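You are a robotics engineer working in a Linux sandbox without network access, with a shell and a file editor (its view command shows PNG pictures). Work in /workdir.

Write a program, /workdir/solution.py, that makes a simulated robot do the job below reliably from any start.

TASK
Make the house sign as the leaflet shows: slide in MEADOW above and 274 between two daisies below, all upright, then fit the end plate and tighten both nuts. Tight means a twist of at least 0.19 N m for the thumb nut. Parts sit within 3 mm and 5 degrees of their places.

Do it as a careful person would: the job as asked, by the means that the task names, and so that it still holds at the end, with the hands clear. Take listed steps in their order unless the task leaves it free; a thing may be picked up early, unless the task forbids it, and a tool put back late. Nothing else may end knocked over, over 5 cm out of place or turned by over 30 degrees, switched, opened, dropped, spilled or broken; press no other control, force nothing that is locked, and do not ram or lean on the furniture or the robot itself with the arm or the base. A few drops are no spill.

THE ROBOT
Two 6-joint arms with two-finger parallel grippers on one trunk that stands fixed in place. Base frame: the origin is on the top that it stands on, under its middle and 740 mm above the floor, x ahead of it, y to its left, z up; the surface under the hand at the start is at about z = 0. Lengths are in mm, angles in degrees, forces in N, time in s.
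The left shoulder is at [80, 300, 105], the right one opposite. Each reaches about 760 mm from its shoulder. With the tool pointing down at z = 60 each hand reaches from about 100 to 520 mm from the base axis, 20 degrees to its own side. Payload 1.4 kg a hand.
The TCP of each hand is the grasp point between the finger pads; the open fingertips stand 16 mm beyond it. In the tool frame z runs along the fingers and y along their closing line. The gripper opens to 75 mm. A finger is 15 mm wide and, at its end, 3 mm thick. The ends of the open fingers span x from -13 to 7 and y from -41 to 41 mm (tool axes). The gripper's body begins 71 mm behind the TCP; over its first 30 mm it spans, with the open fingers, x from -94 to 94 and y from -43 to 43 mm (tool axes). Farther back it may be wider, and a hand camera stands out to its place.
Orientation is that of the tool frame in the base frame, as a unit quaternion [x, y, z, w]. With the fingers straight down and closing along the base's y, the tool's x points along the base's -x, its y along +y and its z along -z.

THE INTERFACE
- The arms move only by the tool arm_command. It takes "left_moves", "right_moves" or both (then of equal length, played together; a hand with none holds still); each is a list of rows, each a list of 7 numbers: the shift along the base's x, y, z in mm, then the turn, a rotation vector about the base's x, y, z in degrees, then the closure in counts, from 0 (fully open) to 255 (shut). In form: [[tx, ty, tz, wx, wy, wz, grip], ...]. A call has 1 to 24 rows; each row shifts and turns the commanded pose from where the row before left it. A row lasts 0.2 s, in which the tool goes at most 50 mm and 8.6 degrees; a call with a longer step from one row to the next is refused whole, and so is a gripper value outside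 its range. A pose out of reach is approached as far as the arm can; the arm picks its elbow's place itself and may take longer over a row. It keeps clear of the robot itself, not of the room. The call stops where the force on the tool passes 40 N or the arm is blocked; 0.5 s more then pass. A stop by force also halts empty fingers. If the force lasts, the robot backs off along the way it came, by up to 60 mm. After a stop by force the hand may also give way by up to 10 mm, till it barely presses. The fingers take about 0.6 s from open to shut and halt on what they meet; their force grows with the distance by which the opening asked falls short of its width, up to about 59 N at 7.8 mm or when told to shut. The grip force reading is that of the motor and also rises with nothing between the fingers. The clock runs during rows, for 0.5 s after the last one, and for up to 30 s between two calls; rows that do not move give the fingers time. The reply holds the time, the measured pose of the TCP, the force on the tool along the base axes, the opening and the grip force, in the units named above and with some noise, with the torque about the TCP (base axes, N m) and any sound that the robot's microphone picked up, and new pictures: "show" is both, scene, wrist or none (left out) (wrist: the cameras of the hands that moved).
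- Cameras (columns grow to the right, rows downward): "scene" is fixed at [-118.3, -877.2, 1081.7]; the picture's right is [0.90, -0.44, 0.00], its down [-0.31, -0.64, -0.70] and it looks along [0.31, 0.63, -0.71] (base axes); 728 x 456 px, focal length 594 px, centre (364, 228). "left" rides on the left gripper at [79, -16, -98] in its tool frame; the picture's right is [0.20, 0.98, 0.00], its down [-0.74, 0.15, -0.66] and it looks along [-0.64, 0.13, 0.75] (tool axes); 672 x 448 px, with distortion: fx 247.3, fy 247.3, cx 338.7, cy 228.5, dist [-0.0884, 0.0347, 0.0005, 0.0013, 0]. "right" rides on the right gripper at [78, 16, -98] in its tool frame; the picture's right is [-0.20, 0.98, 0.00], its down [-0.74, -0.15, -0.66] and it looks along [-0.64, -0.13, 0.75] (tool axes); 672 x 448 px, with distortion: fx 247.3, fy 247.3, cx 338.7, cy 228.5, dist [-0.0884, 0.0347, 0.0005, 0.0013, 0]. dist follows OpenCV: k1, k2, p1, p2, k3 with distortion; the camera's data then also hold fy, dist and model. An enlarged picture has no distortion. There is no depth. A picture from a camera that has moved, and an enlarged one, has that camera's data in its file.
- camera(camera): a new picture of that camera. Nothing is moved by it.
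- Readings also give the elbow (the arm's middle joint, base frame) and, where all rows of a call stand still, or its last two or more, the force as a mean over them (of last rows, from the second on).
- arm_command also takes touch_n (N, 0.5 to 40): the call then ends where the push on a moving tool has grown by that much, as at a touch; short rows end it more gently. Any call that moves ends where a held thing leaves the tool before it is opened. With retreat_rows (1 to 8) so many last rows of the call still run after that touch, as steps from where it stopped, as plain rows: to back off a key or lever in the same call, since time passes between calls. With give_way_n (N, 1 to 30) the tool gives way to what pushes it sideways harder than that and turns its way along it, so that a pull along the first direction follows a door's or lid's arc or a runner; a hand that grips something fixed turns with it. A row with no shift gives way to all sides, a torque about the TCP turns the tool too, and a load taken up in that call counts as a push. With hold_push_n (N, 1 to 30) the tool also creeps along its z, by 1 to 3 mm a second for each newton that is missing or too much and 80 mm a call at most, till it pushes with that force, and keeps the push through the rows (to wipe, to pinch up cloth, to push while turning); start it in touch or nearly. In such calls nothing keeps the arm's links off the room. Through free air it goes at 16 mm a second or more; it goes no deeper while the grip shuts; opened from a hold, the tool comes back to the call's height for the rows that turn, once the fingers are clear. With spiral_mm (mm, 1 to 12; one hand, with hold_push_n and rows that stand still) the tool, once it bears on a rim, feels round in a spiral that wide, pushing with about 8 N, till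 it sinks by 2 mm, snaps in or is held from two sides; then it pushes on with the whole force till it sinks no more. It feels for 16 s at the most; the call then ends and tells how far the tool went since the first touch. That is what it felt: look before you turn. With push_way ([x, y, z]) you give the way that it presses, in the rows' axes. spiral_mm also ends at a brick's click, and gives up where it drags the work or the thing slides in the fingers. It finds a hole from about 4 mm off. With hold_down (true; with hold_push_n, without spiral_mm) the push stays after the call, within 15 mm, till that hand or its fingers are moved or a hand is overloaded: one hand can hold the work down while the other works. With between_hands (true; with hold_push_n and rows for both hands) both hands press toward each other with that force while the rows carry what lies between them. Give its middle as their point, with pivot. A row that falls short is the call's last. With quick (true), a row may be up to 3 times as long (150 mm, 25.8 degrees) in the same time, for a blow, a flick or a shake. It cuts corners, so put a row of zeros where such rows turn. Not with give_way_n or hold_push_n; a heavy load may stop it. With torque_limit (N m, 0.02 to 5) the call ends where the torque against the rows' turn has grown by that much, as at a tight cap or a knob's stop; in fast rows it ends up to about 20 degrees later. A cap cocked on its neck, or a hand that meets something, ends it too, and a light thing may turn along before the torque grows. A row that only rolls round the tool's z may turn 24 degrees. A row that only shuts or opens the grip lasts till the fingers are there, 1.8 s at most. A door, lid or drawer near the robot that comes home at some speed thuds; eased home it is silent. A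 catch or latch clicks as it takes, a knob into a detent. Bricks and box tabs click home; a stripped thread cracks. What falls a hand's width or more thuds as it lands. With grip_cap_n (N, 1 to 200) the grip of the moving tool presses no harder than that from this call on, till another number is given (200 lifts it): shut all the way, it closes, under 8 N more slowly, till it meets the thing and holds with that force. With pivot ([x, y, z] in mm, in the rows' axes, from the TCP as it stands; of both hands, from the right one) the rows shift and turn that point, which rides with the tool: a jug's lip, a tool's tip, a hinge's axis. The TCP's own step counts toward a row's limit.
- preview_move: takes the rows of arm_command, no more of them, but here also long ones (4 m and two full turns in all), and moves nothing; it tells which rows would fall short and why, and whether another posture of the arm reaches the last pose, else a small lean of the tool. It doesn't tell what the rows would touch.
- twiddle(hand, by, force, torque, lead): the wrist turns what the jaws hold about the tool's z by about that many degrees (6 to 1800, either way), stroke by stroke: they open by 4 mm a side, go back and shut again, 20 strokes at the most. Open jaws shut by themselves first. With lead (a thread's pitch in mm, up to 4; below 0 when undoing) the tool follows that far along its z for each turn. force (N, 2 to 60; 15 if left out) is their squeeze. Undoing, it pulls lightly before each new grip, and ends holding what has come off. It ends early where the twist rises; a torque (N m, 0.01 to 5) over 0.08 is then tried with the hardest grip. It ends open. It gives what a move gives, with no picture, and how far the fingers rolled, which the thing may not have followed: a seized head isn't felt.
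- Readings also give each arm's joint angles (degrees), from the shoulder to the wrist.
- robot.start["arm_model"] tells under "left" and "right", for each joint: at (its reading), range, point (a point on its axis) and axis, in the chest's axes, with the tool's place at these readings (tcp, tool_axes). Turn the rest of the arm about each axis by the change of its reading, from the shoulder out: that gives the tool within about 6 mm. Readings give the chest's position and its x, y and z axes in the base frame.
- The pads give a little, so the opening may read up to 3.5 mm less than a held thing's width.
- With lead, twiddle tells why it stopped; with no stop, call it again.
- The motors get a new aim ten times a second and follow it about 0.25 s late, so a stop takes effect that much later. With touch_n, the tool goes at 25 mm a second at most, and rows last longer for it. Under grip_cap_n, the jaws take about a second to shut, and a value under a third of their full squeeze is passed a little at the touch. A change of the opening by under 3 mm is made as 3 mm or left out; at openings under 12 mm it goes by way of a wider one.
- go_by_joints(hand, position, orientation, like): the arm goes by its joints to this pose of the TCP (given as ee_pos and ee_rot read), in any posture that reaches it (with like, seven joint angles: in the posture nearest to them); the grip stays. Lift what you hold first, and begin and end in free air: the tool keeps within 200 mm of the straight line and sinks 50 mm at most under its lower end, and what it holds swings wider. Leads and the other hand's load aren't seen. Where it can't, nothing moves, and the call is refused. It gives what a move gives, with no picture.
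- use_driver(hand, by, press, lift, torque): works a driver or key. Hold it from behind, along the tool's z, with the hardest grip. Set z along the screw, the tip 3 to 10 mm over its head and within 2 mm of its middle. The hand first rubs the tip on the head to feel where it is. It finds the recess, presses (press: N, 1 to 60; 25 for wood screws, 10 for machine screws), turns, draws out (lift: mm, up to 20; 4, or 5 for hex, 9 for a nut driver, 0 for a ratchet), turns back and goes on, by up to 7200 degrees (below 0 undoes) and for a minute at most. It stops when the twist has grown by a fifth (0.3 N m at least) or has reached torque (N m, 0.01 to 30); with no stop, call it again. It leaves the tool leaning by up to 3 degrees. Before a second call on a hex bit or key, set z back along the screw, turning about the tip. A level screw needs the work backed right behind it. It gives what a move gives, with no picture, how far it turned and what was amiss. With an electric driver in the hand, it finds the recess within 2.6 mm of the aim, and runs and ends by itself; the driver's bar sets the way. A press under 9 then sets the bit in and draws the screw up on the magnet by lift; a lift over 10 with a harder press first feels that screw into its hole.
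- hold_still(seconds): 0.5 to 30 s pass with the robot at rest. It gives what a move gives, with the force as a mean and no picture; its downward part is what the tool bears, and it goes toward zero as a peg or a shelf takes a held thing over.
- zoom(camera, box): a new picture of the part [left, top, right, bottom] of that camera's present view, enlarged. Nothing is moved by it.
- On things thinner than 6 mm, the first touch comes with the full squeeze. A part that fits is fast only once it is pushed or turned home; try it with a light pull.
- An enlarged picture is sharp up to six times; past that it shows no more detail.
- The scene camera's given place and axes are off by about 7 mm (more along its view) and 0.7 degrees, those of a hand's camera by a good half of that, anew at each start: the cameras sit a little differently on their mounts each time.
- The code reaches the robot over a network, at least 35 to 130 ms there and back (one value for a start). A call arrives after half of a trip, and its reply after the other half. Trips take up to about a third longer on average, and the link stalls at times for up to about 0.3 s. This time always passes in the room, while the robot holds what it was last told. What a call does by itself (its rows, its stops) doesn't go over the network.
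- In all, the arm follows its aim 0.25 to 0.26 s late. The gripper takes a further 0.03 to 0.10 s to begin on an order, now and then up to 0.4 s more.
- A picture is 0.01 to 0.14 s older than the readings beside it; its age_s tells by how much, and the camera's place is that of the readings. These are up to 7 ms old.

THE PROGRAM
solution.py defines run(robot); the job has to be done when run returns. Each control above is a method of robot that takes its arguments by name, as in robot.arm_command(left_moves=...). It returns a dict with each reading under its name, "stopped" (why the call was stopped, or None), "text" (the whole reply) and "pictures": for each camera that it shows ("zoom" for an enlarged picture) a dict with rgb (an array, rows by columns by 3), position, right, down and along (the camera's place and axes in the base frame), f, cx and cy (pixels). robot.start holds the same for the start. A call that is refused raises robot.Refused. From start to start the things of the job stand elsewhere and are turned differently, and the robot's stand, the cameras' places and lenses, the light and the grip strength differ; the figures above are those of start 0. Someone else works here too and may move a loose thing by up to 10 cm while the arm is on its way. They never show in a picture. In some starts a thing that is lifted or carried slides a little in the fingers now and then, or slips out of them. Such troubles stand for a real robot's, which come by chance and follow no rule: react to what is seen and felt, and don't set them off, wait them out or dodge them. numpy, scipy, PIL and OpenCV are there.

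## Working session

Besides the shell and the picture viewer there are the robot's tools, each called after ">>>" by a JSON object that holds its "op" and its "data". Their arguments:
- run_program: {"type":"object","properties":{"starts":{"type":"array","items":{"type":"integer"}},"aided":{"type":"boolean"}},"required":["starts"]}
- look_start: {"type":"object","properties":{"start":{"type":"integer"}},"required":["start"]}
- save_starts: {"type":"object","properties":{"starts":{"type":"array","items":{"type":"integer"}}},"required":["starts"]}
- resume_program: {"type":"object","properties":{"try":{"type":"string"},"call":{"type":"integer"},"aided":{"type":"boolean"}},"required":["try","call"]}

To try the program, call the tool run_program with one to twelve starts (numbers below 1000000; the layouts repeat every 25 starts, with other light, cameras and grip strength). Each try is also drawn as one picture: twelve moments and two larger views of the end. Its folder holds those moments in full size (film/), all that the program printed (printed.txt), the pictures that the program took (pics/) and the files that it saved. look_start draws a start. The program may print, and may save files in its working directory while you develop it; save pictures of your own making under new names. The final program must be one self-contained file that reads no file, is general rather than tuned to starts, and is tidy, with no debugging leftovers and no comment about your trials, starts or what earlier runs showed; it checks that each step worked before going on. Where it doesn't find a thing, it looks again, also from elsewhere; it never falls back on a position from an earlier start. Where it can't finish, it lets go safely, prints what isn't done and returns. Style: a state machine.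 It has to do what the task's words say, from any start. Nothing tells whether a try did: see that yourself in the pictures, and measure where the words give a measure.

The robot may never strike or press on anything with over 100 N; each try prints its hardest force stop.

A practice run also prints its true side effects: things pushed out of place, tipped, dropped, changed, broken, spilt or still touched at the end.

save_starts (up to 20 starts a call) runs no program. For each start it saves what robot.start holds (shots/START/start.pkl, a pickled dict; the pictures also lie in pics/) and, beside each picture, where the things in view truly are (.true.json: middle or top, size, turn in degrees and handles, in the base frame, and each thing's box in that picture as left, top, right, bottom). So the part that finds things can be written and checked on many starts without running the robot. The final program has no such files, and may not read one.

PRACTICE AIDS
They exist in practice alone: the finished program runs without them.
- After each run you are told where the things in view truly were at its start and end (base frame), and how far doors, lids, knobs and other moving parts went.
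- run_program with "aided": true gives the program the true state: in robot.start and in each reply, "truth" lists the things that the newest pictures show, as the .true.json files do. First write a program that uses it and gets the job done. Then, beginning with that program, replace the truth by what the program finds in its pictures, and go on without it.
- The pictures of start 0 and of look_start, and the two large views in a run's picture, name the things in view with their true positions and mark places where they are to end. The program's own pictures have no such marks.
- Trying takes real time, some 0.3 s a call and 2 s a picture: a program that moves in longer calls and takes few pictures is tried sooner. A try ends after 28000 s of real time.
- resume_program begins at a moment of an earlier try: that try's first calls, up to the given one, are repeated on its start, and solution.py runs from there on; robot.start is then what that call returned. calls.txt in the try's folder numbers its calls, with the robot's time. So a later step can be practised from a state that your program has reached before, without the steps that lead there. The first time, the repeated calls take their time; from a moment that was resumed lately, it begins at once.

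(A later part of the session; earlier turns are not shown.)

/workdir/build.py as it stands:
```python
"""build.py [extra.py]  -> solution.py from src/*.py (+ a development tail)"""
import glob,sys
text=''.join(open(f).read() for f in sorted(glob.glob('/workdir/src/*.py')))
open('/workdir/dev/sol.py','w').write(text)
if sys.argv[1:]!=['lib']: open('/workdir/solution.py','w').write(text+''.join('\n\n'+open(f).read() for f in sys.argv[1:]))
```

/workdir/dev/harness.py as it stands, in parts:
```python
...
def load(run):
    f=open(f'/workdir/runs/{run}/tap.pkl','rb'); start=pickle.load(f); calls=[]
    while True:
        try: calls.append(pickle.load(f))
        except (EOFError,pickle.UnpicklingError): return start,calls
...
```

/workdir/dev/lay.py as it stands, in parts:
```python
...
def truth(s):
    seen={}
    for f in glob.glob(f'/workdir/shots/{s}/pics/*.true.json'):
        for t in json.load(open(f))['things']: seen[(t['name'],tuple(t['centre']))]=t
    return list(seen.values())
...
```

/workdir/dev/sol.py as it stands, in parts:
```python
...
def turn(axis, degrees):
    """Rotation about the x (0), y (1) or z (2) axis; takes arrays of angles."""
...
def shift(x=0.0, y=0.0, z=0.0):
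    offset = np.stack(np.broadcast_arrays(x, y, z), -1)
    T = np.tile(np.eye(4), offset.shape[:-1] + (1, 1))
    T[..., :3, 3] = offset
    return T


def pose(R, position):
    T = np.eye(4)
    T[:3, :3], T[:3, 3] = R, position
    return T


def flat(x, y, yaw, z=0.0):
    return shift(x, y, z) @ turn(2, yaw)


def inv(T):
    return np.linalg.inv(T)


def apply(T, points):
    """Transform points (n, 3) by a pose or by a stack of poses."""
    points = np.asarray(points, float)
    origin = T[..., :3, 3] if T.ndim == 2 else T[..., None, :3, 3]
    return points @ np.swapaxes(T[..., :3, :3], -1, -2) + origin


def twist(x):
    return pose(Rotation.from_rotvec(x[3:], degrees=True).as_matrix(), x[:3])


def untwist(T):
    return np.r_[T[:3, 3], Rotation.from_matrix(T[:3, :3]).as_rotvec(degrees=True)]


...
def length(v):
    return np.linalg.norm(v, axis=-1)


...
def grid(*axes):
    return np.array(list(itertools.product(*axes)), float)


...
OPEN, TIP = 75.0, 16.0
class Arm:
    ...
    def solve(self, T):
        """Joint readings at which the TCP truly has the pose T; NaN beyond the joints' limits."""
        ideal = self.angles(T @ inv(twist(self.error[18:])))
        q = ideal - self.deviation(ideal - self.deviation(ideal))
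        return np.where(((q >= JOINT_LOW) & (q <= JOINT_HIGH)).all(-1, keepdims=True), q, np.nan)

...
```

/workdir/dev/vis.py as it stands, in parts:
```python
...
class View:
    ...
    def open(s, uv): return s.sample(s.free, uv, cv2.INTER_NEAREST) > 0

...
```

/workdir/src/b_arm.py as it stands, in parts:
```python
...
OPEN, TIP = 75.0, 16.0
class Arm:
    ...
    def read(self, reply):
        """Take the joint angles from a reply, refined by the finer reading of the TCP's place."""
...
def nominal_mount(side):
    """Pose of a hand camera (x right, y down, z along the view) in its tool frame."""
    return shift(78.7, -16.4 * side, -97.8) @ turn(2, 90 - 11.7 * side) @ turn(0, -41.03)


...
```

View /workdir/tmp/a.png

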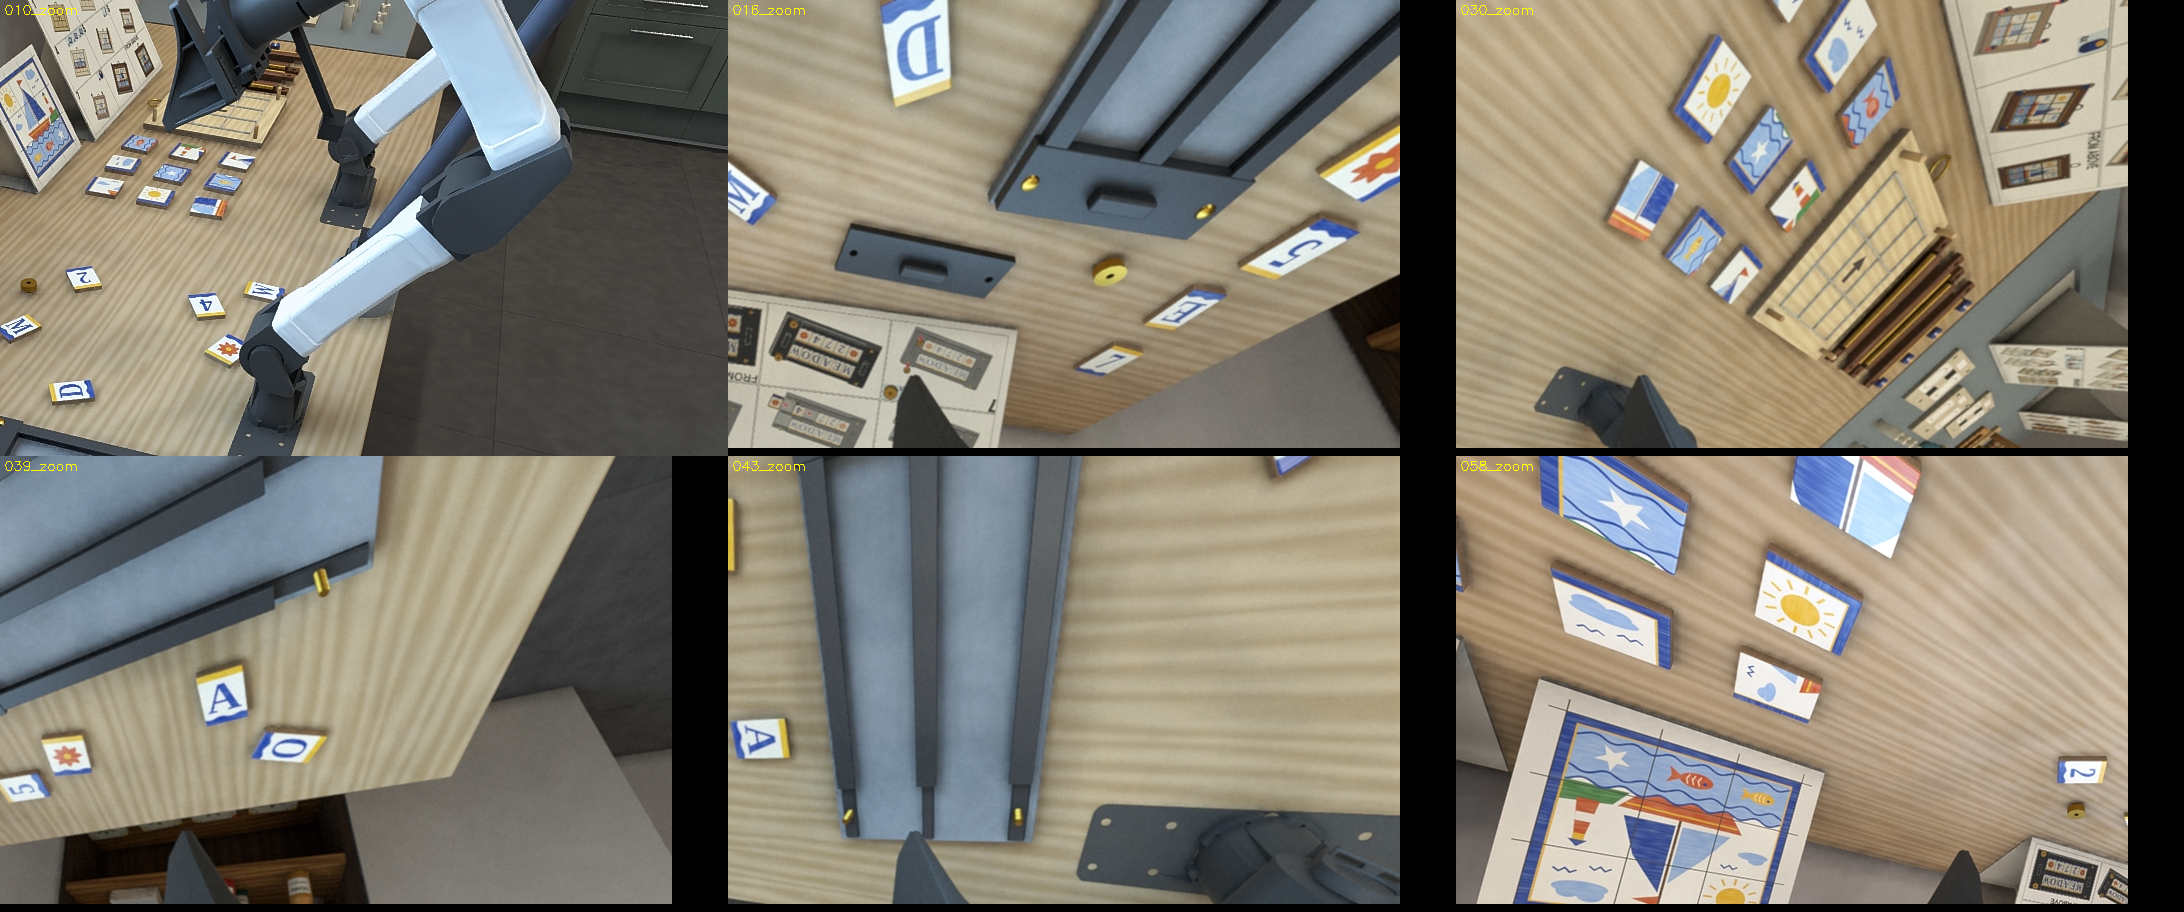

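```bash
cd /workdir; cat > src/c_shapes.py <<'E'


# ---------------------------------------------------------------- shapes

TILE_LENGTH, TILE_THICK = 55.0, 8.0
FLOOR, RAIL_TOP, LIP_TOP, STUD_TOP = 12.0, 16.0, 23.8, 36.0
CHANNEL_END, CHANNEL_Y = 105.0, 33.5
STUD_X, STUD_Y = 131.0, 68.0
PLATE_THICK, NUT_RADIUS, NUT_HEIGHT = 6.0, 12.3, 13.0


def segment(a, b, outward, step=4.0):
    """Edge samples as rows of point, tangent and outward direction."""
    a, b = np.array(a, float), np.array(b, float)
    count = max(2, int(length(b - a) / step))
    points = a + (np.arange(count)[:, None] + 0.5) / count * (b - a)
    return np.c_[points, np.tile(np.r_[(b - a) / length(b - a), outward], (count, 1))]


def rectangle(x0, x1, y0, y1, z, step=4.0):
    return np.vstack([segment((x, y0 + 1, z), (x, y1 - 1, z), out, step) for x, out in ((x0, -X), (x1, X))]
                     + [segment((x0 + 1, y, z), (x1 - 1, y, z), out, step) for y, out in ((y0, -Y), (y1, Y))])


def circle(x, y, z, radius, count):
    spokes = turn(2, np.arange(count) * 360 / count)
    return np.c_[(x, y, z) + radius * spokes[:, :3, 0], spokes[:, :3, 1], spokes[:, :3, 0]]


def box(x0, x1, y0, y1, z0, z1):
    return [(x0, min(y0, y1), z0), (x1, max(y0, y1), z1)]


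def corners(extent):
    return grid(*np.transpose(extent))


def hidden(eye, points, boxes):
    """Which points are hidden from the eye by one of the boxes."""
    ray = (eye - points)[:, None] + 1e-9
    a, b = (boxes[:, 0] + 0.15 - points[:, None]) / ray, (boxes[:, 1] - 0.15 - points[:, None]) / ray
    enter, leave = np.minimum(a, b).max(2), np.maximum(a, b).min(2)
    return ((leave > np.maximum(enter, 0)) & (enter < 1)).any(1)


class Shape:
    """Solid boxes, upper edges, and lower edges that show only from their own side."""

    def __init__(self, boxes, upper, lower=(), rounded=False):
        self.boxes, self.rounded = np.array(boxes, float), rounded
        self.upper, self.lower = np.vstack(upper), np.vstack([np.empty((0, 9)), *lower])
        self.half = self.boxes[:, 1, :2].max(0)

    def edges(self, eye):
        """Edge samples that can be seen from a point of the shape's frame."""
        sight = eye - self.lower[:, :3]
        found = np.vstack([self.upper, self.lower[(sight * self.lower[:, 6:]).sum(1) > 0.08 * length(sight)]])
        return found if self.rounded else found[~hidden(eye, found[:, :3], self.boxes)]

    def outline(self, eye):
        """The visible edges that have the bare table beyond them."""
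        found = self.edges(eye)
        beyond = found[:, :3] + found[:, 6:]
        ground = eye + (beyond - eye) * (eye[2] / (eye[2] - beyond[:, 2]))[:, None]
        return found[~hidden(eye, ground, self.boxes)]


def tile_shape(width):
    x, y = width / 2, TILE_LENGTH / 2
    return Shape([box(-x, x, -y, y, 0, TILE_THICK)], [rectangle(-x, x, -y, y, TILE_THICK, 1.5)])


def plate_shape():
    holes = [circle(0, y, PLATE_THICK, 4, 12) for y in (-STUD_Y, STUD_Y)]
    return Shape([box(-25, 25, -78, 78, 0, PLATE_THICK), box(-7, 7, -21, 21, 0, 20)],
                 [rectangle(-25, 25, -78, 78, PLATE_THICK, 2.5), *holes], [rectangle(-25, 25, -78, 78, 0, 2.5)])


def nut_shape():
    r = NUT_RADIUS
    return Shape([box(-r, r, -r, r, 0, NUT_HEIGHT)],
                 [circle(0, 0, NUT_HEIGHT, r, 60), circle(0, 0, NUT_HEIGHT, 3, 20)], [circle(0, 0, 0, r, 40)], True)


def frame_shape():
    end = CHANNEL_END
    boxes = [box(-160, 160, -80, 80, 0, FLOOR), box(-156, -106, -78, 78, 0, 24), box(-138, -124, -21, 21, 0, 38)]
    upper = [rectangle(-160, 160, -80, 80, FLOOR), rectangle(-156, -106, -78, 78, 24)]
    lower = [rectangle(-160, 160, -80, 80, 0, 5)]
    for middle, lip, rail in ((0, (-8, 8), (-5, 5)), (STUD_Y, (59, 75), (62, 75)), (-STUD_Y, (-75, -59), (-75, -62))):
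        boxes += [box(-106, end, *lip, 0, LIP_TOP), box(end, 156, rail[0] + 1, rail[1] - 1, 0, RAIL_TOP)]
        if middle:
            boxes += [box(127, 135, middle - 4, middle + 4, 0, STUD_TOP), box(-138, -124, middle - 7, middle + 7, 0, 29)]
        upper.append(rectangle(-106, end, *lip, LIP_TOP, 3))
        lower.append(rectangle(end, 156, *rail, FLOOR, 2.5))
    return Shape(boxes, upper, lower)


def finger_hull(side, gap):
    """Corners of one finger in the tool frame."""
    sections = ((TIP, -3, 6.5, 3), (0, -13, 7, 5.5), (-20, -28, 7, 12), (-40, -42, 8, 20), (-60, -60, 10, 27))
    return np.array([(x, side * (gap / 2 + y), z) for z, back, front, thick in sections
                     for x in (back, front) for y in (0, thick)], float)
E
cat > src/d_view.py <<'E'


# ---------------------------------------------------------------- pictures

WARMTH = np.array([0, 1, 0], np.float32)
BRIGHTNESS = np.array([1, 0, 0], np.float32)


class View:
    """One picture with its camera. `colour` holds log brightness, warmth (red over blue) and greenness."""

    def __init__(self, picture, eye):
        rgb = np.asarray(picture["rgb"], np.float32)
        self.focal = np.array([picture["f"], picture.get("fy", picture["f"])])
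        self.centre = np.array([picture["cx"], picture["cy"]]) - 0.5
        self.distortion = np.array(picture.get("dist", [0] * 5), float)
        self.size = np.array(rgb.shape[1::-1])
        self.eye = eye
        log = np.log(rgb + 12)
        self.colour = np.dstack([log.mean(2), log[..., 0] - log[..., 2], log[..., 1] - log[..., ::2].mean(2)])
        self.plain = rgb / (1.7 * rgb.mean())
        self.free = np.ones(rgb.shape[:2], np.uint8)

    @property
    def camera(self):
        return self.eye.camera()

    def pixels(self, points):
        """Pixels of points given in the camera's frame."""
        depth = np.maximum(points[..., 2], 1e-3)
        x, y = points[..., 0] / depth, points[..., 1] / depth
        r = np.minimum(x * x + y * y, 4)
        k1, k2, p1, p2, k3 = self.distortion
        gain = 1 + r * (k1 + r * (k2 + r * k3))
        return np.stack([x * gain + 2 * p1 * x * y + p2 * (r + 2 * x * x),
                         y * gain + p1 * (r + 2 * y * y) + 2 * p2 * x * y], -1) * self.focal + self.centre

    @staticmethod
    def sample(image, uv, method=cv2.INTER_LINEAR):
        places = np.clip(uv, -10, 4000).astype(np.float32).reshape(uv.shape[0], -1, 2)
        return cv2.remap(image, places, None, method).reshape(uv.shape[:-1] + image.shape[2:])

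    def shows(self, uv):
        return self.sample(self.free, uv, cv2.INTER_NEAREST) > 0

    def hide(self, points):
        """Mask the hull of points given in the camera's frame."""
        points = points[points[:, 2] > 5]
        if len(points) > 2:
            hull = cv2.convexHull(np.clip(self.pixels(points), -9000, 9000).astype(np.int32))
            cv2.fillConvexPoly(self.free, hull, 0)

    def plan(self, in_camera, xs, ys):
        """Colours on a grid in the plane z = 0 of a frame (rows along x), and where they are seen."""
        points = in_camera[:3, 3] + xs[:, None, None] * in_camera[:3, 0] + ys[None, :, None] * in_camera[:3, 1]
        uv = self.pixels(points)
        coarse = self.focal[0] * (xs[1] - xs[0]) / max(np.median(length(points)), 50)
        image = cv2.GaussianBlur(self.colour, (0, 0), 0.4 * coarse) if coarse > 1.3 else self.colour
        return self.sample(image, uv), self.shows(uv) & (points[..., 2] > 10)

    def edge_normals(self, in_camera, edges):
        points = apply(in_camera, edges[:, :3])
        uv = self.pixels(points)
        along, outward = (self.pixels(points + 0.2 * edges[:, k:k + 3] @ in_camera[:3, :3].T) - uv for k in (3, 6))
        normals = along[:, ::-1] * (-1, 1) / (length(along)[:, None] + 1e-9)
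        return uv, normals * np.where((outward * normals).sum(1) < 0, -1, 1)[:, None]

    def nearest_edges(self, uv, normals, reach, rising):
        """Offset and strength of the likeliest edge along each normal.

        `rising` names the colour that grows outward; with None any contrast counts."""
        steps = np.arange(-reach - 1.5, reach + 1.6, 0.5)
        across = np.array([-1.5, 0, 1.5])[:, None] * (normals[:, ::-1] * (-1, 1))[:, None, None]
        places = (uv[:, None] + steps[:, None] * normals[:, None])[:, :, None] + across
        profile = self.sample(self.plain if rising is None else self.colour, places).mean(2)
        slope = profile[:, 3:] - profile[:, :-3]
        slope = length(slope) if rising is None else slope @ rising
        seen = self.shows(places[:, :, 1])
        seen, steps = seen[:, 5:] & seen[:, :-5], steps[2:-3] + 0.25
        before, here, after = slope[:, :-2], slope[:, 1:-1], slope[:, 2:]
        merit = np.sqrt(np.maximum(here, 0)) * np.exp(-(steps / reach) ** 2) * ((here >= after) & (here > before) & seen)
        at = np.arange(len(uv)), merit.argmax(1)
        vertex = 0.25 * (after[at] - before[at]) / np.maximum(2 * here[at] - before[at] - after[at], 1e-6)
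        found = merit[at] > 0
        return np.where(found, steps[at[1]] + vertex, 0), np.where(found, here[at], 0)

    def fit(self, expected, stages, spread, start=None):
        """Pose of a shape in the camera's frame, from its edges.

        Each stage is (edges seen from a point, reach in pixels, rising colour); `spread` tells how far
        the pose may differ from the expected one along and about each of its own axes."""
        T, prior = expected if start is None else start, np.diag(1 / np.square(spread, dtype=float))
        for edges_from, reach, rising in stages:
            edges = edges_from(inv(T)[:3, 3])
            uv, normals = self.edge_normals(T, edges) if len(edges) else (np.zeros((1, 2)) - 9, None)
            seen = self.shows(uv[:, None])[:, 0]
            if seen.sum() < 15:
                return Fit(T)
            edges, uv, normals = edges[seen], uv[seen], normals[seen]
            offsets, strength = self.nearest_edges(uv, normals, reach, rising)
            goals = uv + offsets[:, None] * normals
            for scale in np.maximum(reach / np.array([1, 2, 4, 4]), 0.5):
                points = apply(T, edges[:, :3])
                uv = self.pixels(points)
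                errors = ((goals - uv) * normals).sum(1)
                slopes = np.stack([((self.pixels(points + 0.1 * T[:3, k]) - uv) * normals).sum(1) * 10
                                   for k in range(3)], 1)
                J = np.c_[slopes, np.radians(np.cross(edges[:, :3], slopes))]
                weights = np.clip((strength - 0.02) / 0.08, 0, 1) / (2 * scale * (1 + (errors / scale) ** 2)) ** 2
                information = J.T @ (J * weights[:, None])
                pull = J.T @ (weights * errors) - prior @ untwist(inv(expected) @ T)
                T = T @ twist(np.linalg.solve(information + prior, pull))
        good = (np.abs(errors) < 1 + 0.2 * self.focal[0] / T[2, 3]) & (strength > 0.04)
        return Fit(T, information, good.mean(), good.sum(), (edges, errors, good))


class Fit:
    """A measured pose in a camera's frame, with the share and number of edge samples that bear it out."""

    def __init__(self, in_camera, information=None, share=0.0, count=0, detail=None):
        self.in_camera, self.information, self.share, self.count = in_camera, information, share, count
        self.detail = detail
E
cat > dev/dv.py <<'E'
import sys,pickle; sys.path.insert(0,'/workdir/dev')
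from sol import *
np.set_printoptions(precision=2,suppress=True,linewidth=170)
class FixedEye:
    def __init__(s,p): s.T=pose(Rotation.from_matrix(np.c_[p['right'],p['down'],p['along']]).as_matrix(),p['position'])
    def camera(s): return s.T
def drawfit(rgb,v,f,sc=1,im=None):
    if im is None: im=cv2.resize(np.asarray(rgb)[:,:,::-1],None,fx=sc,fy=sc,interpolation=cv2.INTER_CUBIC).copy()
    if f is not None and f.detail:
        for p,g in zip(v.pixels(apply(f.in_camera,f.detail[0][:,:3])),f.detail[2]): cv2.circle(im,tuple(int(x) for x in ((p+.5)*sc-.5)*8),6,(0,255,0) if g else (0,0,255),-1,cv2.LINE_AA,3)
    return im
def tile(ims,cols):
    H=max(i.shape[0] for i in ims);W=max(i.shape[1] for i in ims); M=np.zeros(((len(ims)+cols-1)//cols*H,cols*W,3),np.uint8)
    for k,i in enumerate(ims): M[k//cols*H:k//cols*H+i.shape[0],k%cols*W:k%cols*W+i.shape[1]]=i
    return M
LAB={'letter m tile':'M','letter e tile':'E','letter a tile':'A','letter d tile':'D','letter o tile':'O','letter w tile':'W','number two tile':'2','number seven tile':'7','number four tile':'4','number five tile':'5','daisy tile':'*','end plate':'plate','thumb nut':'nut','slate sign frame':'frame'}
E
cat > dev/g1.py <<'E'
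from dv import *
from lay import truth
pics=[]
for s in (0,1,10):
    L=pickle.load(open(f'/workdir/runs/012_start{s}/survey.pkl','rb'))['log']; pics+=[(e['pic'],truth(s)) for e in L if e['box'] and e['cam']!='scene']
for s in range(25):
    r=pickle.load(open(f'/workdir/shots/{s}/start.pkl','rb')); pics+=[(r['pictures'][h],truth(s)) for h in('left','right')]
P={}
for p,T in pics:
    v=View(p,FixedEye(p))
    for t in T:
        k=LAB.get(t['name'],'x')
        if len(k)>1 or k=='x': continue
        w=t['size'][0]; C=inv(v.camera)@flat(*t['centre'][:2],t['yaw']); uv=v.pixels(C[:3,3]); res=v.focal[0]/length(C[:3,3])*abs(inv(C)[2,3])/length(C[:3,3])
        if C[2,3]<30 or res<.7 or (uv<0).any() or (uv>v.size).any(): continue
        xs=np.arange(-66,66.1,1.); im,ok=v.plan(C@shift(z=8),xs,xs)
        tm=np.zeros((int(w)+6,61),np.float32)+.5; tm[3:-3,3:-3]=0; tm[3:-3,3:11]=-.9; tm[3:-3,-9:-3]=1.1
        r=cv2.matchTemplate(im[...,1].copy(),tm,cv2.TM_CCOEFF_NORMED); i,j=np.unravel_index(r.argmax(),r.shape)
        if r.max()<.4: continue
        C=C@shift(xs[i]+(tm.shape[0]-1)/2,xs[j]+30); sh=tile_shape(w)
        f=v.fit(C,[(sh.edges,r,None) for r in(6,4,3,2,2)],(5,5,15,4,4,6))
        if f.share<.9 or f.count<105: continue
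        c=v.colour; v.colour=np.asarray(p['rgb'],np.float32); im,ok=v.plan(f.in_camera@shift(z=8),np.arange(-24,24.01,.25),np.arange(-31,31.01,.25)); v.colour=c
        if ok.all(): P.setdefault(k,[]).append((res,im))
print({k:len(v) for k,v in P.items()}); pickle.dump(P,open('/workdir/tmp/patches.pkl','wb'))
show=lambda im:np.clip(im,0,255).astype(np.uint8).transpose(1,0,2)[::-1,:,::-1]
cv2.imwrite('/workdir/tmp/a.png',tile([show(np.median([im for r,im in P[k]],0)) for k in P]+[show(max(P[k],key=lambda e:e[0])[1]) for k in P],len(P)))
E
python build.py lib; cd dev; python g1.py
```

```text
{'O': 8, '5': 12, 'E': 5, '*': 15, 'A': 10, '2': 12, 'M': 14, 'D': 4, '7': 4, 'W': 6, '4': 10}
```

View /workdir/tmp/a.png

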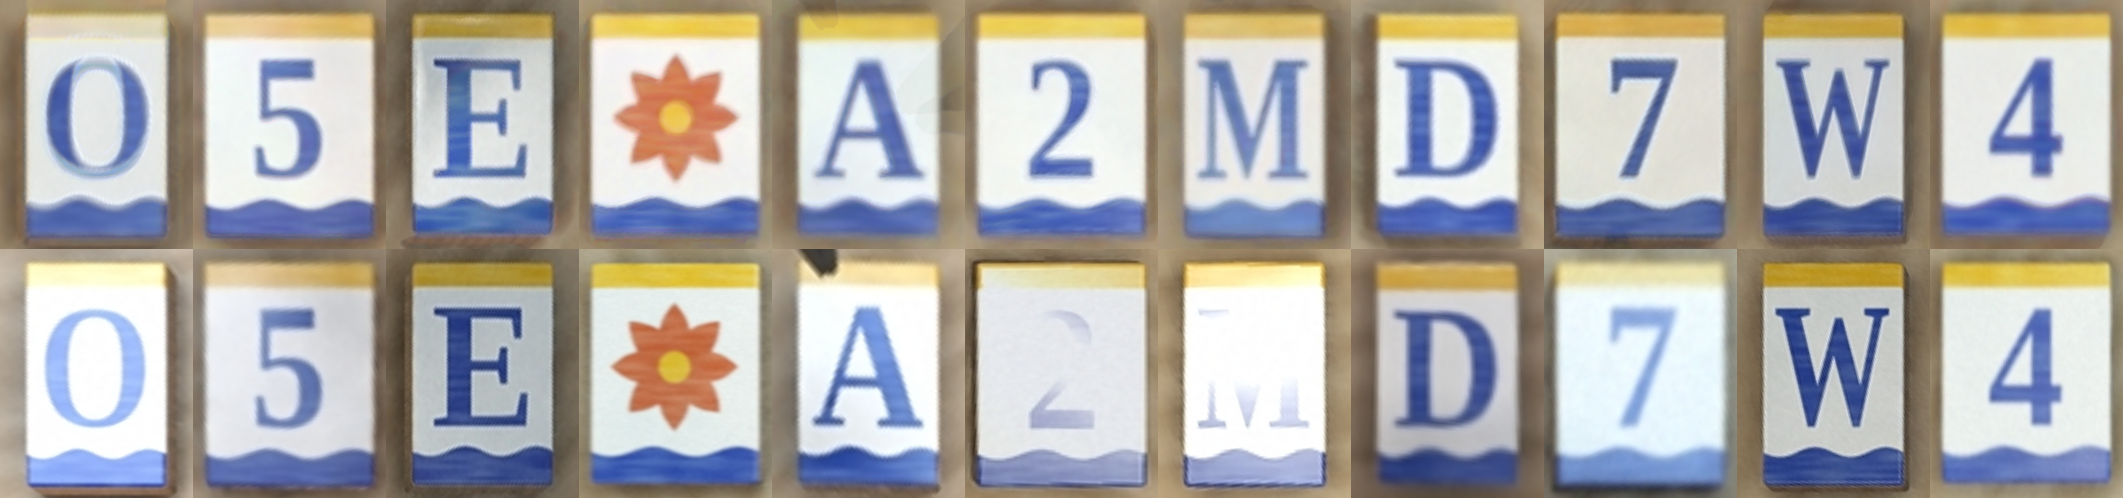

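```bash
cd /workdir; python - <<'E'
s=open('src/c_shapes.py').read()
s=s.replace('''    return Shape([box(-x, x, -y, y, 0, TILE_THICK)], [rectangle(-x, x, -y, y, TILE_THICK, 1.5)])
''','''    band = segment((1 - x, BAND_Y, TILE_THICK), (x - 1, BAND_Y, TILE_THICK), Y, 2)
    return Shape([box(-x, x, -y, y, 0, TILE_THICK)], [rectangle(-x, x, -y, y, TILE_THICK, 1.5), band])
''')
s=s.replace("TILE_LENGTH, TILE_THICK = 55.0, 8.0","TILE_LENGTH, TILE_THICK, BAND_Y, WAVE_Y = 55.0, 8.0, 21.7, -19.5")
s+='''

# Painted strokes on each tile: a width, then the points of a line.
GLYPHS = {
    "M": ((1.8, -10, 16, -10, -13), (3.5, -8, 15, -0.5, -11), (1.8, -0.5, -11, 8, 16), (3.5, 9.5, 15, 9.5, -12)),
    "E": ((4.5, -5.5, 14, -5.5, -11), (2, -11, 15.5, 9, 15.5, 9, 11), (2, -5, 2, 6, 2), (2, -11, -12.5, 10, -12.5, 10, -7)),
    "A": ((2, -12, -13, -9, -13, 0, 16), (4.5, 0.5, 14, 9, -11.5), (2, -6, -3, 5, -3)),
    "D": ((4.5, -6.5, 14, -6.5, -11), (2, -11, 15.5, 3, 15.5), (4, 4, 14, 9, 9, 10.5, 1, 9, -7, 4, -11), (2, -11, -12.5, 3, -12.5)),
    "O": ((4, -7.5, 12, -10.5, 5, -10.5, -2, -7.5, -9), (4, 7.5, 12, 10.5, 5, 10.5, -2, 7.5, -9),
          (2, -7, 13, -3, 15.7, 3, 15.7, 7, 13), (2, -7, -10, -3, -12.7, 3, -12.7, 7, -10)),
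    "W": ((3.5, -11, 15, -5, -12), (1.8, -5, -13, 0, 11), (3.5, 0.5, 10, 5.5, -12), (1.8, 5.5, -13, 11.5, 16)),
    "2": ((2, -6.5, 11, -4, 15.5, 2, 15.5), (3.7, 3, 14, 5.3, 10, 3.5, 3, -5.5, -10), (3.5, -6, -12, 7, -12)),
    "7": ((3.5, -6, 14.5, 7, 14.5), (3.2, 7.3, 13, -2.5, -12)),
    "4": ((4.5, 3.5, 14, 3.5, -11), (2, 2, 16, -8.5, -4), (3, -8, -4.5, 8, -4.5)),
    "5": ((3, -5, 14.5, 6, 14.5), (2, -6, 15, -6, 3), (3.7, -2, 3.3, 3, 2.5, 6, -2, 6, -7, 3.5, -11), (2, 3, -12, -1, -13, -7, -11.5)),
    "daisy": ((25, 0, 1.7, 0, 1.7),),
}
WIDTHS = {label: 35.0 if label in "MEADOW" else 42.0 for label in GLYPHS}
SHAPES = {"frame": frame_shape(), "plate": plate_shape(), "nut": nut_shape(),
          **{label: tile_shape(width) for label, width in WIDTHS.items()}}
'''
open('src/c_shapes.py','w').write(s)
E
cat > src/e_find.py <<'E'


# ---------------------------------------------------------------- finding things in a picture

BLUE, YELLOW, RED, WOOD = (-0.75, -1.1), (-0.3, 1.2), (-0.55, 1.1), (-0.4, 0.45)
ON_TABLE = (8, 8, 8, 1.5, 1.5, 8)
FINGER_OUTLINES = {
    -1: ([(6.6, 3.4, 12.4), (6.6, 4.5, 6.1), (6.6, 5.9, -1.5), (6.6, 7.2, -10.1), (6.6, 11.4, -21.1), (6.6, 17, -34.3)],
         [(5, 0.7, 16.1), (0.2, 1, 17.7), (-8.2, 1.8, 22.2), (-12.7, 1.8, 18.4), (-19, 2, 13), (-28, 2.4, 5.3)],
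         [(6.4, 2.9, 14.4), (6.4, 2, 14.8)]),
    1: ([(6.6, 1.7, 13.2), (6.6, 2.7, 7.8), (6.6, 3.9, 1.2), (6.6, 5, -6.6), (6.6, 7.8, -16.1), (6.6, 13, -27.9)],
        [(5, -1, 14.6), (0.2, -0.8, 15.4), (-8.2, 1.1, 18.8), (-12.7, 1.4, 14.6), (-19, 1.6, 8.8), (-28, 2.5, 0.6)],
        [(6.5, -0.1, 14.4), (6.4, 1.2, 14.8)])}


def painted_face(label):
    """Brightness and warmth of a tile's face, at 2 cells a mm about its middle (rows along x)."""
    face = np.zeros((161, 161, 2), np.float32)
    face[:, round(80 + 2 * BAND_Y):], face[:, :round(80 + 2 * WAVE_Y)] = YELLOW, BLUE
    for width, *points in GLYPHS.get(label, ()):
        cells = np.round(80 + 2 * np.reshape(points, (-1, 2))[:, ::-1]).astype(np.int32)
        cv2.polylines(face, [cells], False, RED if label == "daisy" else BLUE, round(2 * width - 1))
    if label == "daisy":
        cv2.circle(face, (83, 80), 8, YELLOW, -1)
    return cv2.GaussianBlur(face, (0, 0), 2)


def unit(patches):
    """Patches (..., samples, channels) as zero-mean unit vectors, for correlation."""
    centred = (patches - patches.mean(-2, keepdims=True)).reshape(patches.shape[:-2] + (-1,))
    return centred / (length(centred)[..., None] + 1e-6)


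FACE_POINTS = grid(np.arange(-15, 15.1, 1.5), np.arange(-25.5, 25.6, 1.5), [TILE_THICK])
ON_GLYPH = np.abs(FACE_POINTS[:, 1] - 1.5) < 17
FACES = np.array([painted_face(label)[tuple((80 + 2 * FACE_POINTS[:, :2]).astype(int).T)] for label in GLYPHS])


def stencil(pattern, reach, cell, yaw):
    """A pattern, given as a function of a thing's own x and y, as a kernel for a plan."""
    steps = np.arange(-reach, reach + 0.1, cell)
    x, y = np.meshgrid(steps, steps, indexing="ij")
    cosine, sine = np.cos(np.radians(yaw)), np.sin(np.radians(yaw))
    return pattern(cosine * x + sine * y, cosine * y - sine * x).astype(np.float32)


def region_mean(image, seen, kernel):
    """Mean of the seen cells under a kernel, and the share of the kernel that is seen."""
    weight = cv2.filter2D(seen.astype(np.float32), -1, kernel, borderType=cv2.BORDER_CONSTANT)
    total = cv2.filter2D(image * seen, -1, kernel, borderType=cv2.BORDER_CONSTANT)
    return total / np.maximum(weight, 0.5), weight / kernel.sum()


def peaks(scores, yaws, xs, ys, least, spacing, most):
    """Poses of the highest local maxima of scores (yaw, x, y)."""
    best = scores.max(0).astype(np.float32)
    size = int(spacing / (xs[1] - xs[0])) * 2 + 1
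    cells = np.argwhere((best == cv2.dilate(best, np.ones((size, size)))) & (best > least))
    cells = sorted(cells, key=lambda cell: -best[tuple(cell)])[:most]
    return [flat(xs[i], ys[j], yaws[scores[:, i, j].argmax()]) for i, j in cells]


def window(view, middle, reach, cell, height):
    """A plan at a height around a place, cut down to what the view shows of it."""
    xs, ys = (middle[k] + np.arange(-reach[k], reach[k] + 0.1, cell) for k in range(2))
    colour, seen = view.plan(inv(view.camera) @ shift(z=height), xs, ys)
    seen &= np.hypot(xs[:, None] - view.camera[0, 3], ys - view.camera[1, 3]) < 2.4 * view.camera[2, 3]
    if seen.sum() * cell ** 2 < 2000:
        return None
    rows, columns = (slice(k.min(), k.max() + 1) for k in np.nonzero(seen))
    return colour[rows, columns], seen[rows, columns], xs[rows], ys[columns]


def match_face(view, places, labels):
    """Correlation of the picture with tile faces at several places: of the whole, and of the glyph."""
    uv = view.pixels(apply(places, FACE_POINTS))
    blur = 0.7 * view.focal[0] / length(places[0, :3, 3])
    patches = view.sample(cv2.GaussianBlur(view.colour[..., :2], (0, 0), blur), uv)
    seen = view.shows(uv).mean(0) > 0.7
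    if seen.mean() < 0.6:
        return np.zeros((2, len(places), len(labels)))
    faces = FACES[[list(GLYPHS).index(label) for label in labels]]
    return np.array([unit(patches[:, part]) @ unit(faces[:, part]).T for part in (seen, seen & ON_GLYPH)])


def edge_stages(view, shape, in_camera, *reaches):
    """Fitting stages that search so many mm, but two pixels at least."""
    scale = view.focal[0] / length(in_camera[:3, 3])
    return [(shape.edges, max(2.0, round(reach * scale)), None) for reach in reaches]


def read_tile(view, place, spread=ON_TABLE):
    """Label and fit of the tile near a place in the camera's frame, or None."""
    labels, ray = list(GLYPHS), place[:3, 3] + TILE_THICK * place[:3, 2]
    for step in (1, 0.4):
        nudges = step * grid((-3, 0, 3), (-3, 0, 3), (-7, 0, 7), (-0.06, 0, 0.06))
        places = shift(*(nudges[:, 3:] * ray).T) @ place @ flat(*nudges[:, :3].T)
        whole = match_face(view, places, labels)[0]
        at, which = np.unravel_index(whole.argmax(), whole.shape)
        place = places[at]
        if whole.max() < 0.5:
            return None
    fit = view.fit(place, edge_stages(view, SHAPES[labels[which]], place, 3, 2, 1, 1), spread)
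    whole, glyph = match_face(view, fit.in_camera[None], labels)[:, 0]
    second, first = np.argsort(glyph)[-2:]
    sure = whole[first] > 0.7 and glyph[first] > max(0.6, glyph[second] + 0.1) and fit.share > 0.7
    return (labels[first], fit) if sure and WIDTHS[labels[first]] == WIDTHS[labels[which]] else None


def find_tiles(view, middle, reach, spread=ON_TABLE):
    """Tiles are first spotted by their yellow band, white middle and blue wave."""
    plan = window(view, middle, reach, 3.0, TILE_THICK)
    if plan is None:
        return []
    colour, seen, xs, ys = plan
    yaws, scores = np.arange(0, 360, 15), []
    for yaw in yaws:
        def part(low, high, channel):
            kernel = stencil(lambda x, y: (np.abs(x) < 16.5) & (y > low) & (y < high), 33, 3.0, yaw)
            return region_mean(colour[..., channel], seen, kernel)
        (band, a), (wave, b), (below, _), (above, _) = part(21.5, 27.5, 1), part(-27, -20, 1), part(-27, -20, 0), part(-19, 21, 0)
        middle_warmth = part(-19, 21, 1)[0]
        scores.append(np.minimum.reduce([band - middle_warmth + 0.2, middle_warmth - wave, 1.5 * (above - below)])
                      * (np.minimum(a, b) > 0.5) + 0.15 * (band - wave) * (np.minimum(a, b) > 0.5))
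    found = [read_tile(view, inv(view.camera) @ place, spread) for place in peaks(np.array(scores), yaws, xs, ys, 0.22, 12, 24)]
    return distinct([pair for pair in found if pair])


def find_nuts(view, middle, reach, spread=ON_TABLE):
    """Nuts are discs that are warmer in colour than all around them."""
    plan = window(view, middle, reach, 2.0, NUT_HEIGHT * 0.7)
    if plan is None:
        return []
    colour, seen, xs, ys = plan
    disc, share = region_mean(colour[..., 1], seen, stencil(lambda x, y: np.hypot(x, y) < 10.5, 12, 2.0, 0))
    around = [region_mean(colour[..., 1], seen, stencil(lambda x, y: np.hypot(x - 21, y) < 5, 26, 2.0, yaw))[0]
              for yaw in range(0, 360, 60)]
    scores = (disc - np.sort(around, 0)[-2]) * (share > 0.8)
    found = []
    for place in peaks(scores[None], [0], xs, ys, 0.25, 14, 8):
        fit = fit_nut(view, inv(view.camera) @ place, spread)
        if fit.share > 0.7 and fit.count > 50 and has_hole(view, fit.in_camera):
            found.append(("nut", fit))
    return distinct(found)


def fit_nut(view, place, spread):
    nut, scale = SHAPES["nut"], view.focal[0] / length(place[:3, 3])

    def rim(eye):
        edges = nut.edges(eye)
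        far_side = ((eye - edges[:, :3]) * edges[:, 6:]).sum(1) < 0
        return edges[(length(edges[:, :2]) > 6) & (far_side | (edges[:, 2] == 0))]
    stages = [(rim, max(2.0, round(reach * scale)), -WARMTH) for reach in (4, 2)]
    return view.fit(place, stages + edge_stages(view, nut, place, 1.2, 0.8), (*spread[:5], 0.01))


def has_hole(view, place):
    rings = np.array([circle(0, 0, NUT_HEIGHT, radius, 12)[:, :3] for radius in (1.2, 7.5)])
    inner, outer = np.median(view.sample(view.colour, view.pixels(apply(place, rings)))[..., 0], 1)
    return outer - inner > 0.12


def slab_scores(warmth, seen, half, cell, yaws):
    """How much colder in colour a rectangle is than its surroundings, at its least telling part."""
    reach, scores = cell * np.ceil((np.hypot(*half) + 20) / cell), []
    for yaw in yaws:
        def mean(pattern):
            return region_mean(warmth, seen, stencil(pattern, reach, cell, yaw))
        inside, share = mean(lambda x, y: (np.abs(x) < half[0]) & (np.abs(y) < half[1]))
        sides = [mean(lambda x, y: (np.abs(k * x - half[0] - 8) < 6) & (np.abs(y) < half[1]))[0] for k in (1, -1)]
        sides += [mean(lambda x, y: (np.abs(k * y - half[1] - 8) < 6) & (np.abs(x) < half[0]))[0] for k in (1, -1)]
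        scores.append((np.sort(sides, 0)[:3].mean(0) - inside) * (share > 0.6))
    return np.array(scores)


def fit_slab(view, label, place, reach, spread):
    """Fit the frame or the plate: first its outline against the wood, then all its edges."""
    shape, scale = SHAPES[label], view.focal[0] / length(place[:3, 3])
    reaches = [round(r * scale) for r in (reach, reach / 2, reach / 4) if r * scale > 2.5]
    return view.fit(place, [(shape.outline, r, WARMTH) for r in reaches] + edge_stages(view, shape, place, 1.5, 1, 0.7), spread)


def find_plates(view, middle, reach, spread=ON_TABLE):
    plan = window(view, middle, reach, 4.0, PLATE_THICK)
    if plan is None:
        return []
    colour, seen, xs, ys = plan
    yaws = np.arange(0, 180, 7.5)
    scores = slab_scores(colour[..., 1] + 0.3 * colour[..., 0], seen, SHAPES["plate"].half, 4.0, yaws)
    fits = [fit_slab(view, "plate", inv(view.camera) @ place, 8, spread) for place in peaks(scores, yaws, xs, ys, 0.3, 30, 3)]
    return distinct([("plate", fit) for fit in fits if fit.share > 0.65 and fit.count > 110])


def distinct(found):
    kept = []
    for label, fit in sorted(found, key=lambda pair: -pair[1].count):
        if all(length(fit.in_camera[:3, 3] - other.in_camera[:3, 3]) > 20 for _, other in kept):
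            kept.append((label, fit))
    return kept


def find_mount(view, side):
    """Pose of a hand camera in its tool frame, from the outline of the open fingers; None if unclear."""
    edges = []
    for finger, lines in FINGER_OUTLINES.items():
        for line, outward, step in zip(lines, (finger * Y, -finger * Y, Z), (1.2, 1.2, 0.23)):
            points = (np.array(line) + OPEN / 2 * Y) * (1, finger, 1)
            edges += [segment(a, b, outward, step) for a, b in zip(points, points[1:])]
    edges, expected = np.vstack(edges) * np.tile((1, side, 1), 3), inv(nominal_mount(side))
    nudges = grid(range(-10, 11), range(-9, 10), range(-10, 11, 2)) @ expected[:3, :3]
    normals = 2 * view.edge_normals(expected, edges[::3])[1]
    uv = view.pixels(apply(expected, edges[::3, :3] + nudges[:, None]))
    brightness = cv2.GaussianBlur(view.colour[..., 0], (0, 0), 1)
    contrast = np.clip(view.sample(brightness, uv + normals) - view.sample(brightness, uv - normals), -0.3, 0.5)
    fit = view.fit(expected, [(lambda eye: edges, reach, BRIGHTNESS) for reach in (4, 3, 2, 2)],
                   (10, 10, 10, 0.3, 0.3, 0.3), start=expected @ shift(*nudges[contrast.mean(1).argmax()]))
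    return inv(fit.in_camera) if fit.share > 0.8 else None


def hide_hand(view, mount, gap):
    for side in (1, -1):
        hull = finger_hull(side, gap)
        view.hide(apply(inv(mount), (hull[:, None] + grid((-1.5, 1.5), (-2, 2), (1,))).reshape(-1, 3)))
    view.hide(apply(inv(mount), corners(box(-90, 14, -60, 60, -100, -58))))
E
cat > dev/g2.py <<'E'
from dv import *
import time
from lay import truth
ims=[]
for s in (1,10):
    D=pickle.load(open(f'/workdir/runs/012_start{s}/survey.pkl','rb')); L=D['log']
    for h,side in(('left',1),('right',-1)):
        Ms=[]
        for e in L:
            if e['cam']==h and not e['box']:
                v=View(e['pic'],FixedEye(e['pic'])); M=find_mount(v,side)
                if M is not None: Ms.append(untwist(inv(nominal_mount(side))@M)); MM=M
        print(s,h,len(Ms),np.mean(Ms,0),np.std(Ms,0))
        e=[e for e in L if e['cam']==h and not e['box']][0]; v=View(e['pic'],FixedEye(e['pic'])); hide_hand(v,MM,75)
        im=np.asarray(e['pic']['rgb'])[:,:,::-1].copy(); cv2.drawContours(im,cv2.findContours(1-v.free,cv2.RETR_LIST,cv2.CHAIN_APPROX_NONE)[0],-1,(0,255,0),1); ims.append(im)
L=pickle.load(open('/workdir/runs/006_start13/log.pkl','rb'))['log']; P=[e for e in L if e['cam']=='left' and 'dist' in e['pic']]
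M=find_mount(View(P[0]['pic'],None),1)
for e in P[-2:]:
    v=View(e['pic'],None); hide_hand(v,M,e['read']['left_finger_gap'])
    im=np.asarray(e['pic']['rgb'])[:,:,::-1].copy(); cv2.drawContours(im,cv2.findContours(1-v.free,cv2.RETR_LIST,cv2.CHAIN_APPROX_NONE)[0],-1,(0,255,0),1); ims.append(im)
cv2.imwrite('/workdir/tmp/a.png',tile(ims,3))
E
python build.py lib; cd dev; python g2.py
```

```text
1 left 6 [-2.09  0.6   5.48 -0.14 -0.08  0.05] [0.03 0.09 0.09 0.02 0.02 0.01]
1 right 3 [ 1.88 -1.11  0.75  0.04  0.05  0.  ] [0.03 0.02 0.06 0.01 0.01 0.02]
10 left 6 [-1.05  3.06  6.51 -0.04 -0.03 -0.03] [0.07 0.13 0.14 0.04 0.02 0.03]
10 right 3 [-0.48 -1.98  0.61 -0.01 -0.04  0.03] [0.03 0.01 0.08 0.02 0.01 0.03]
```

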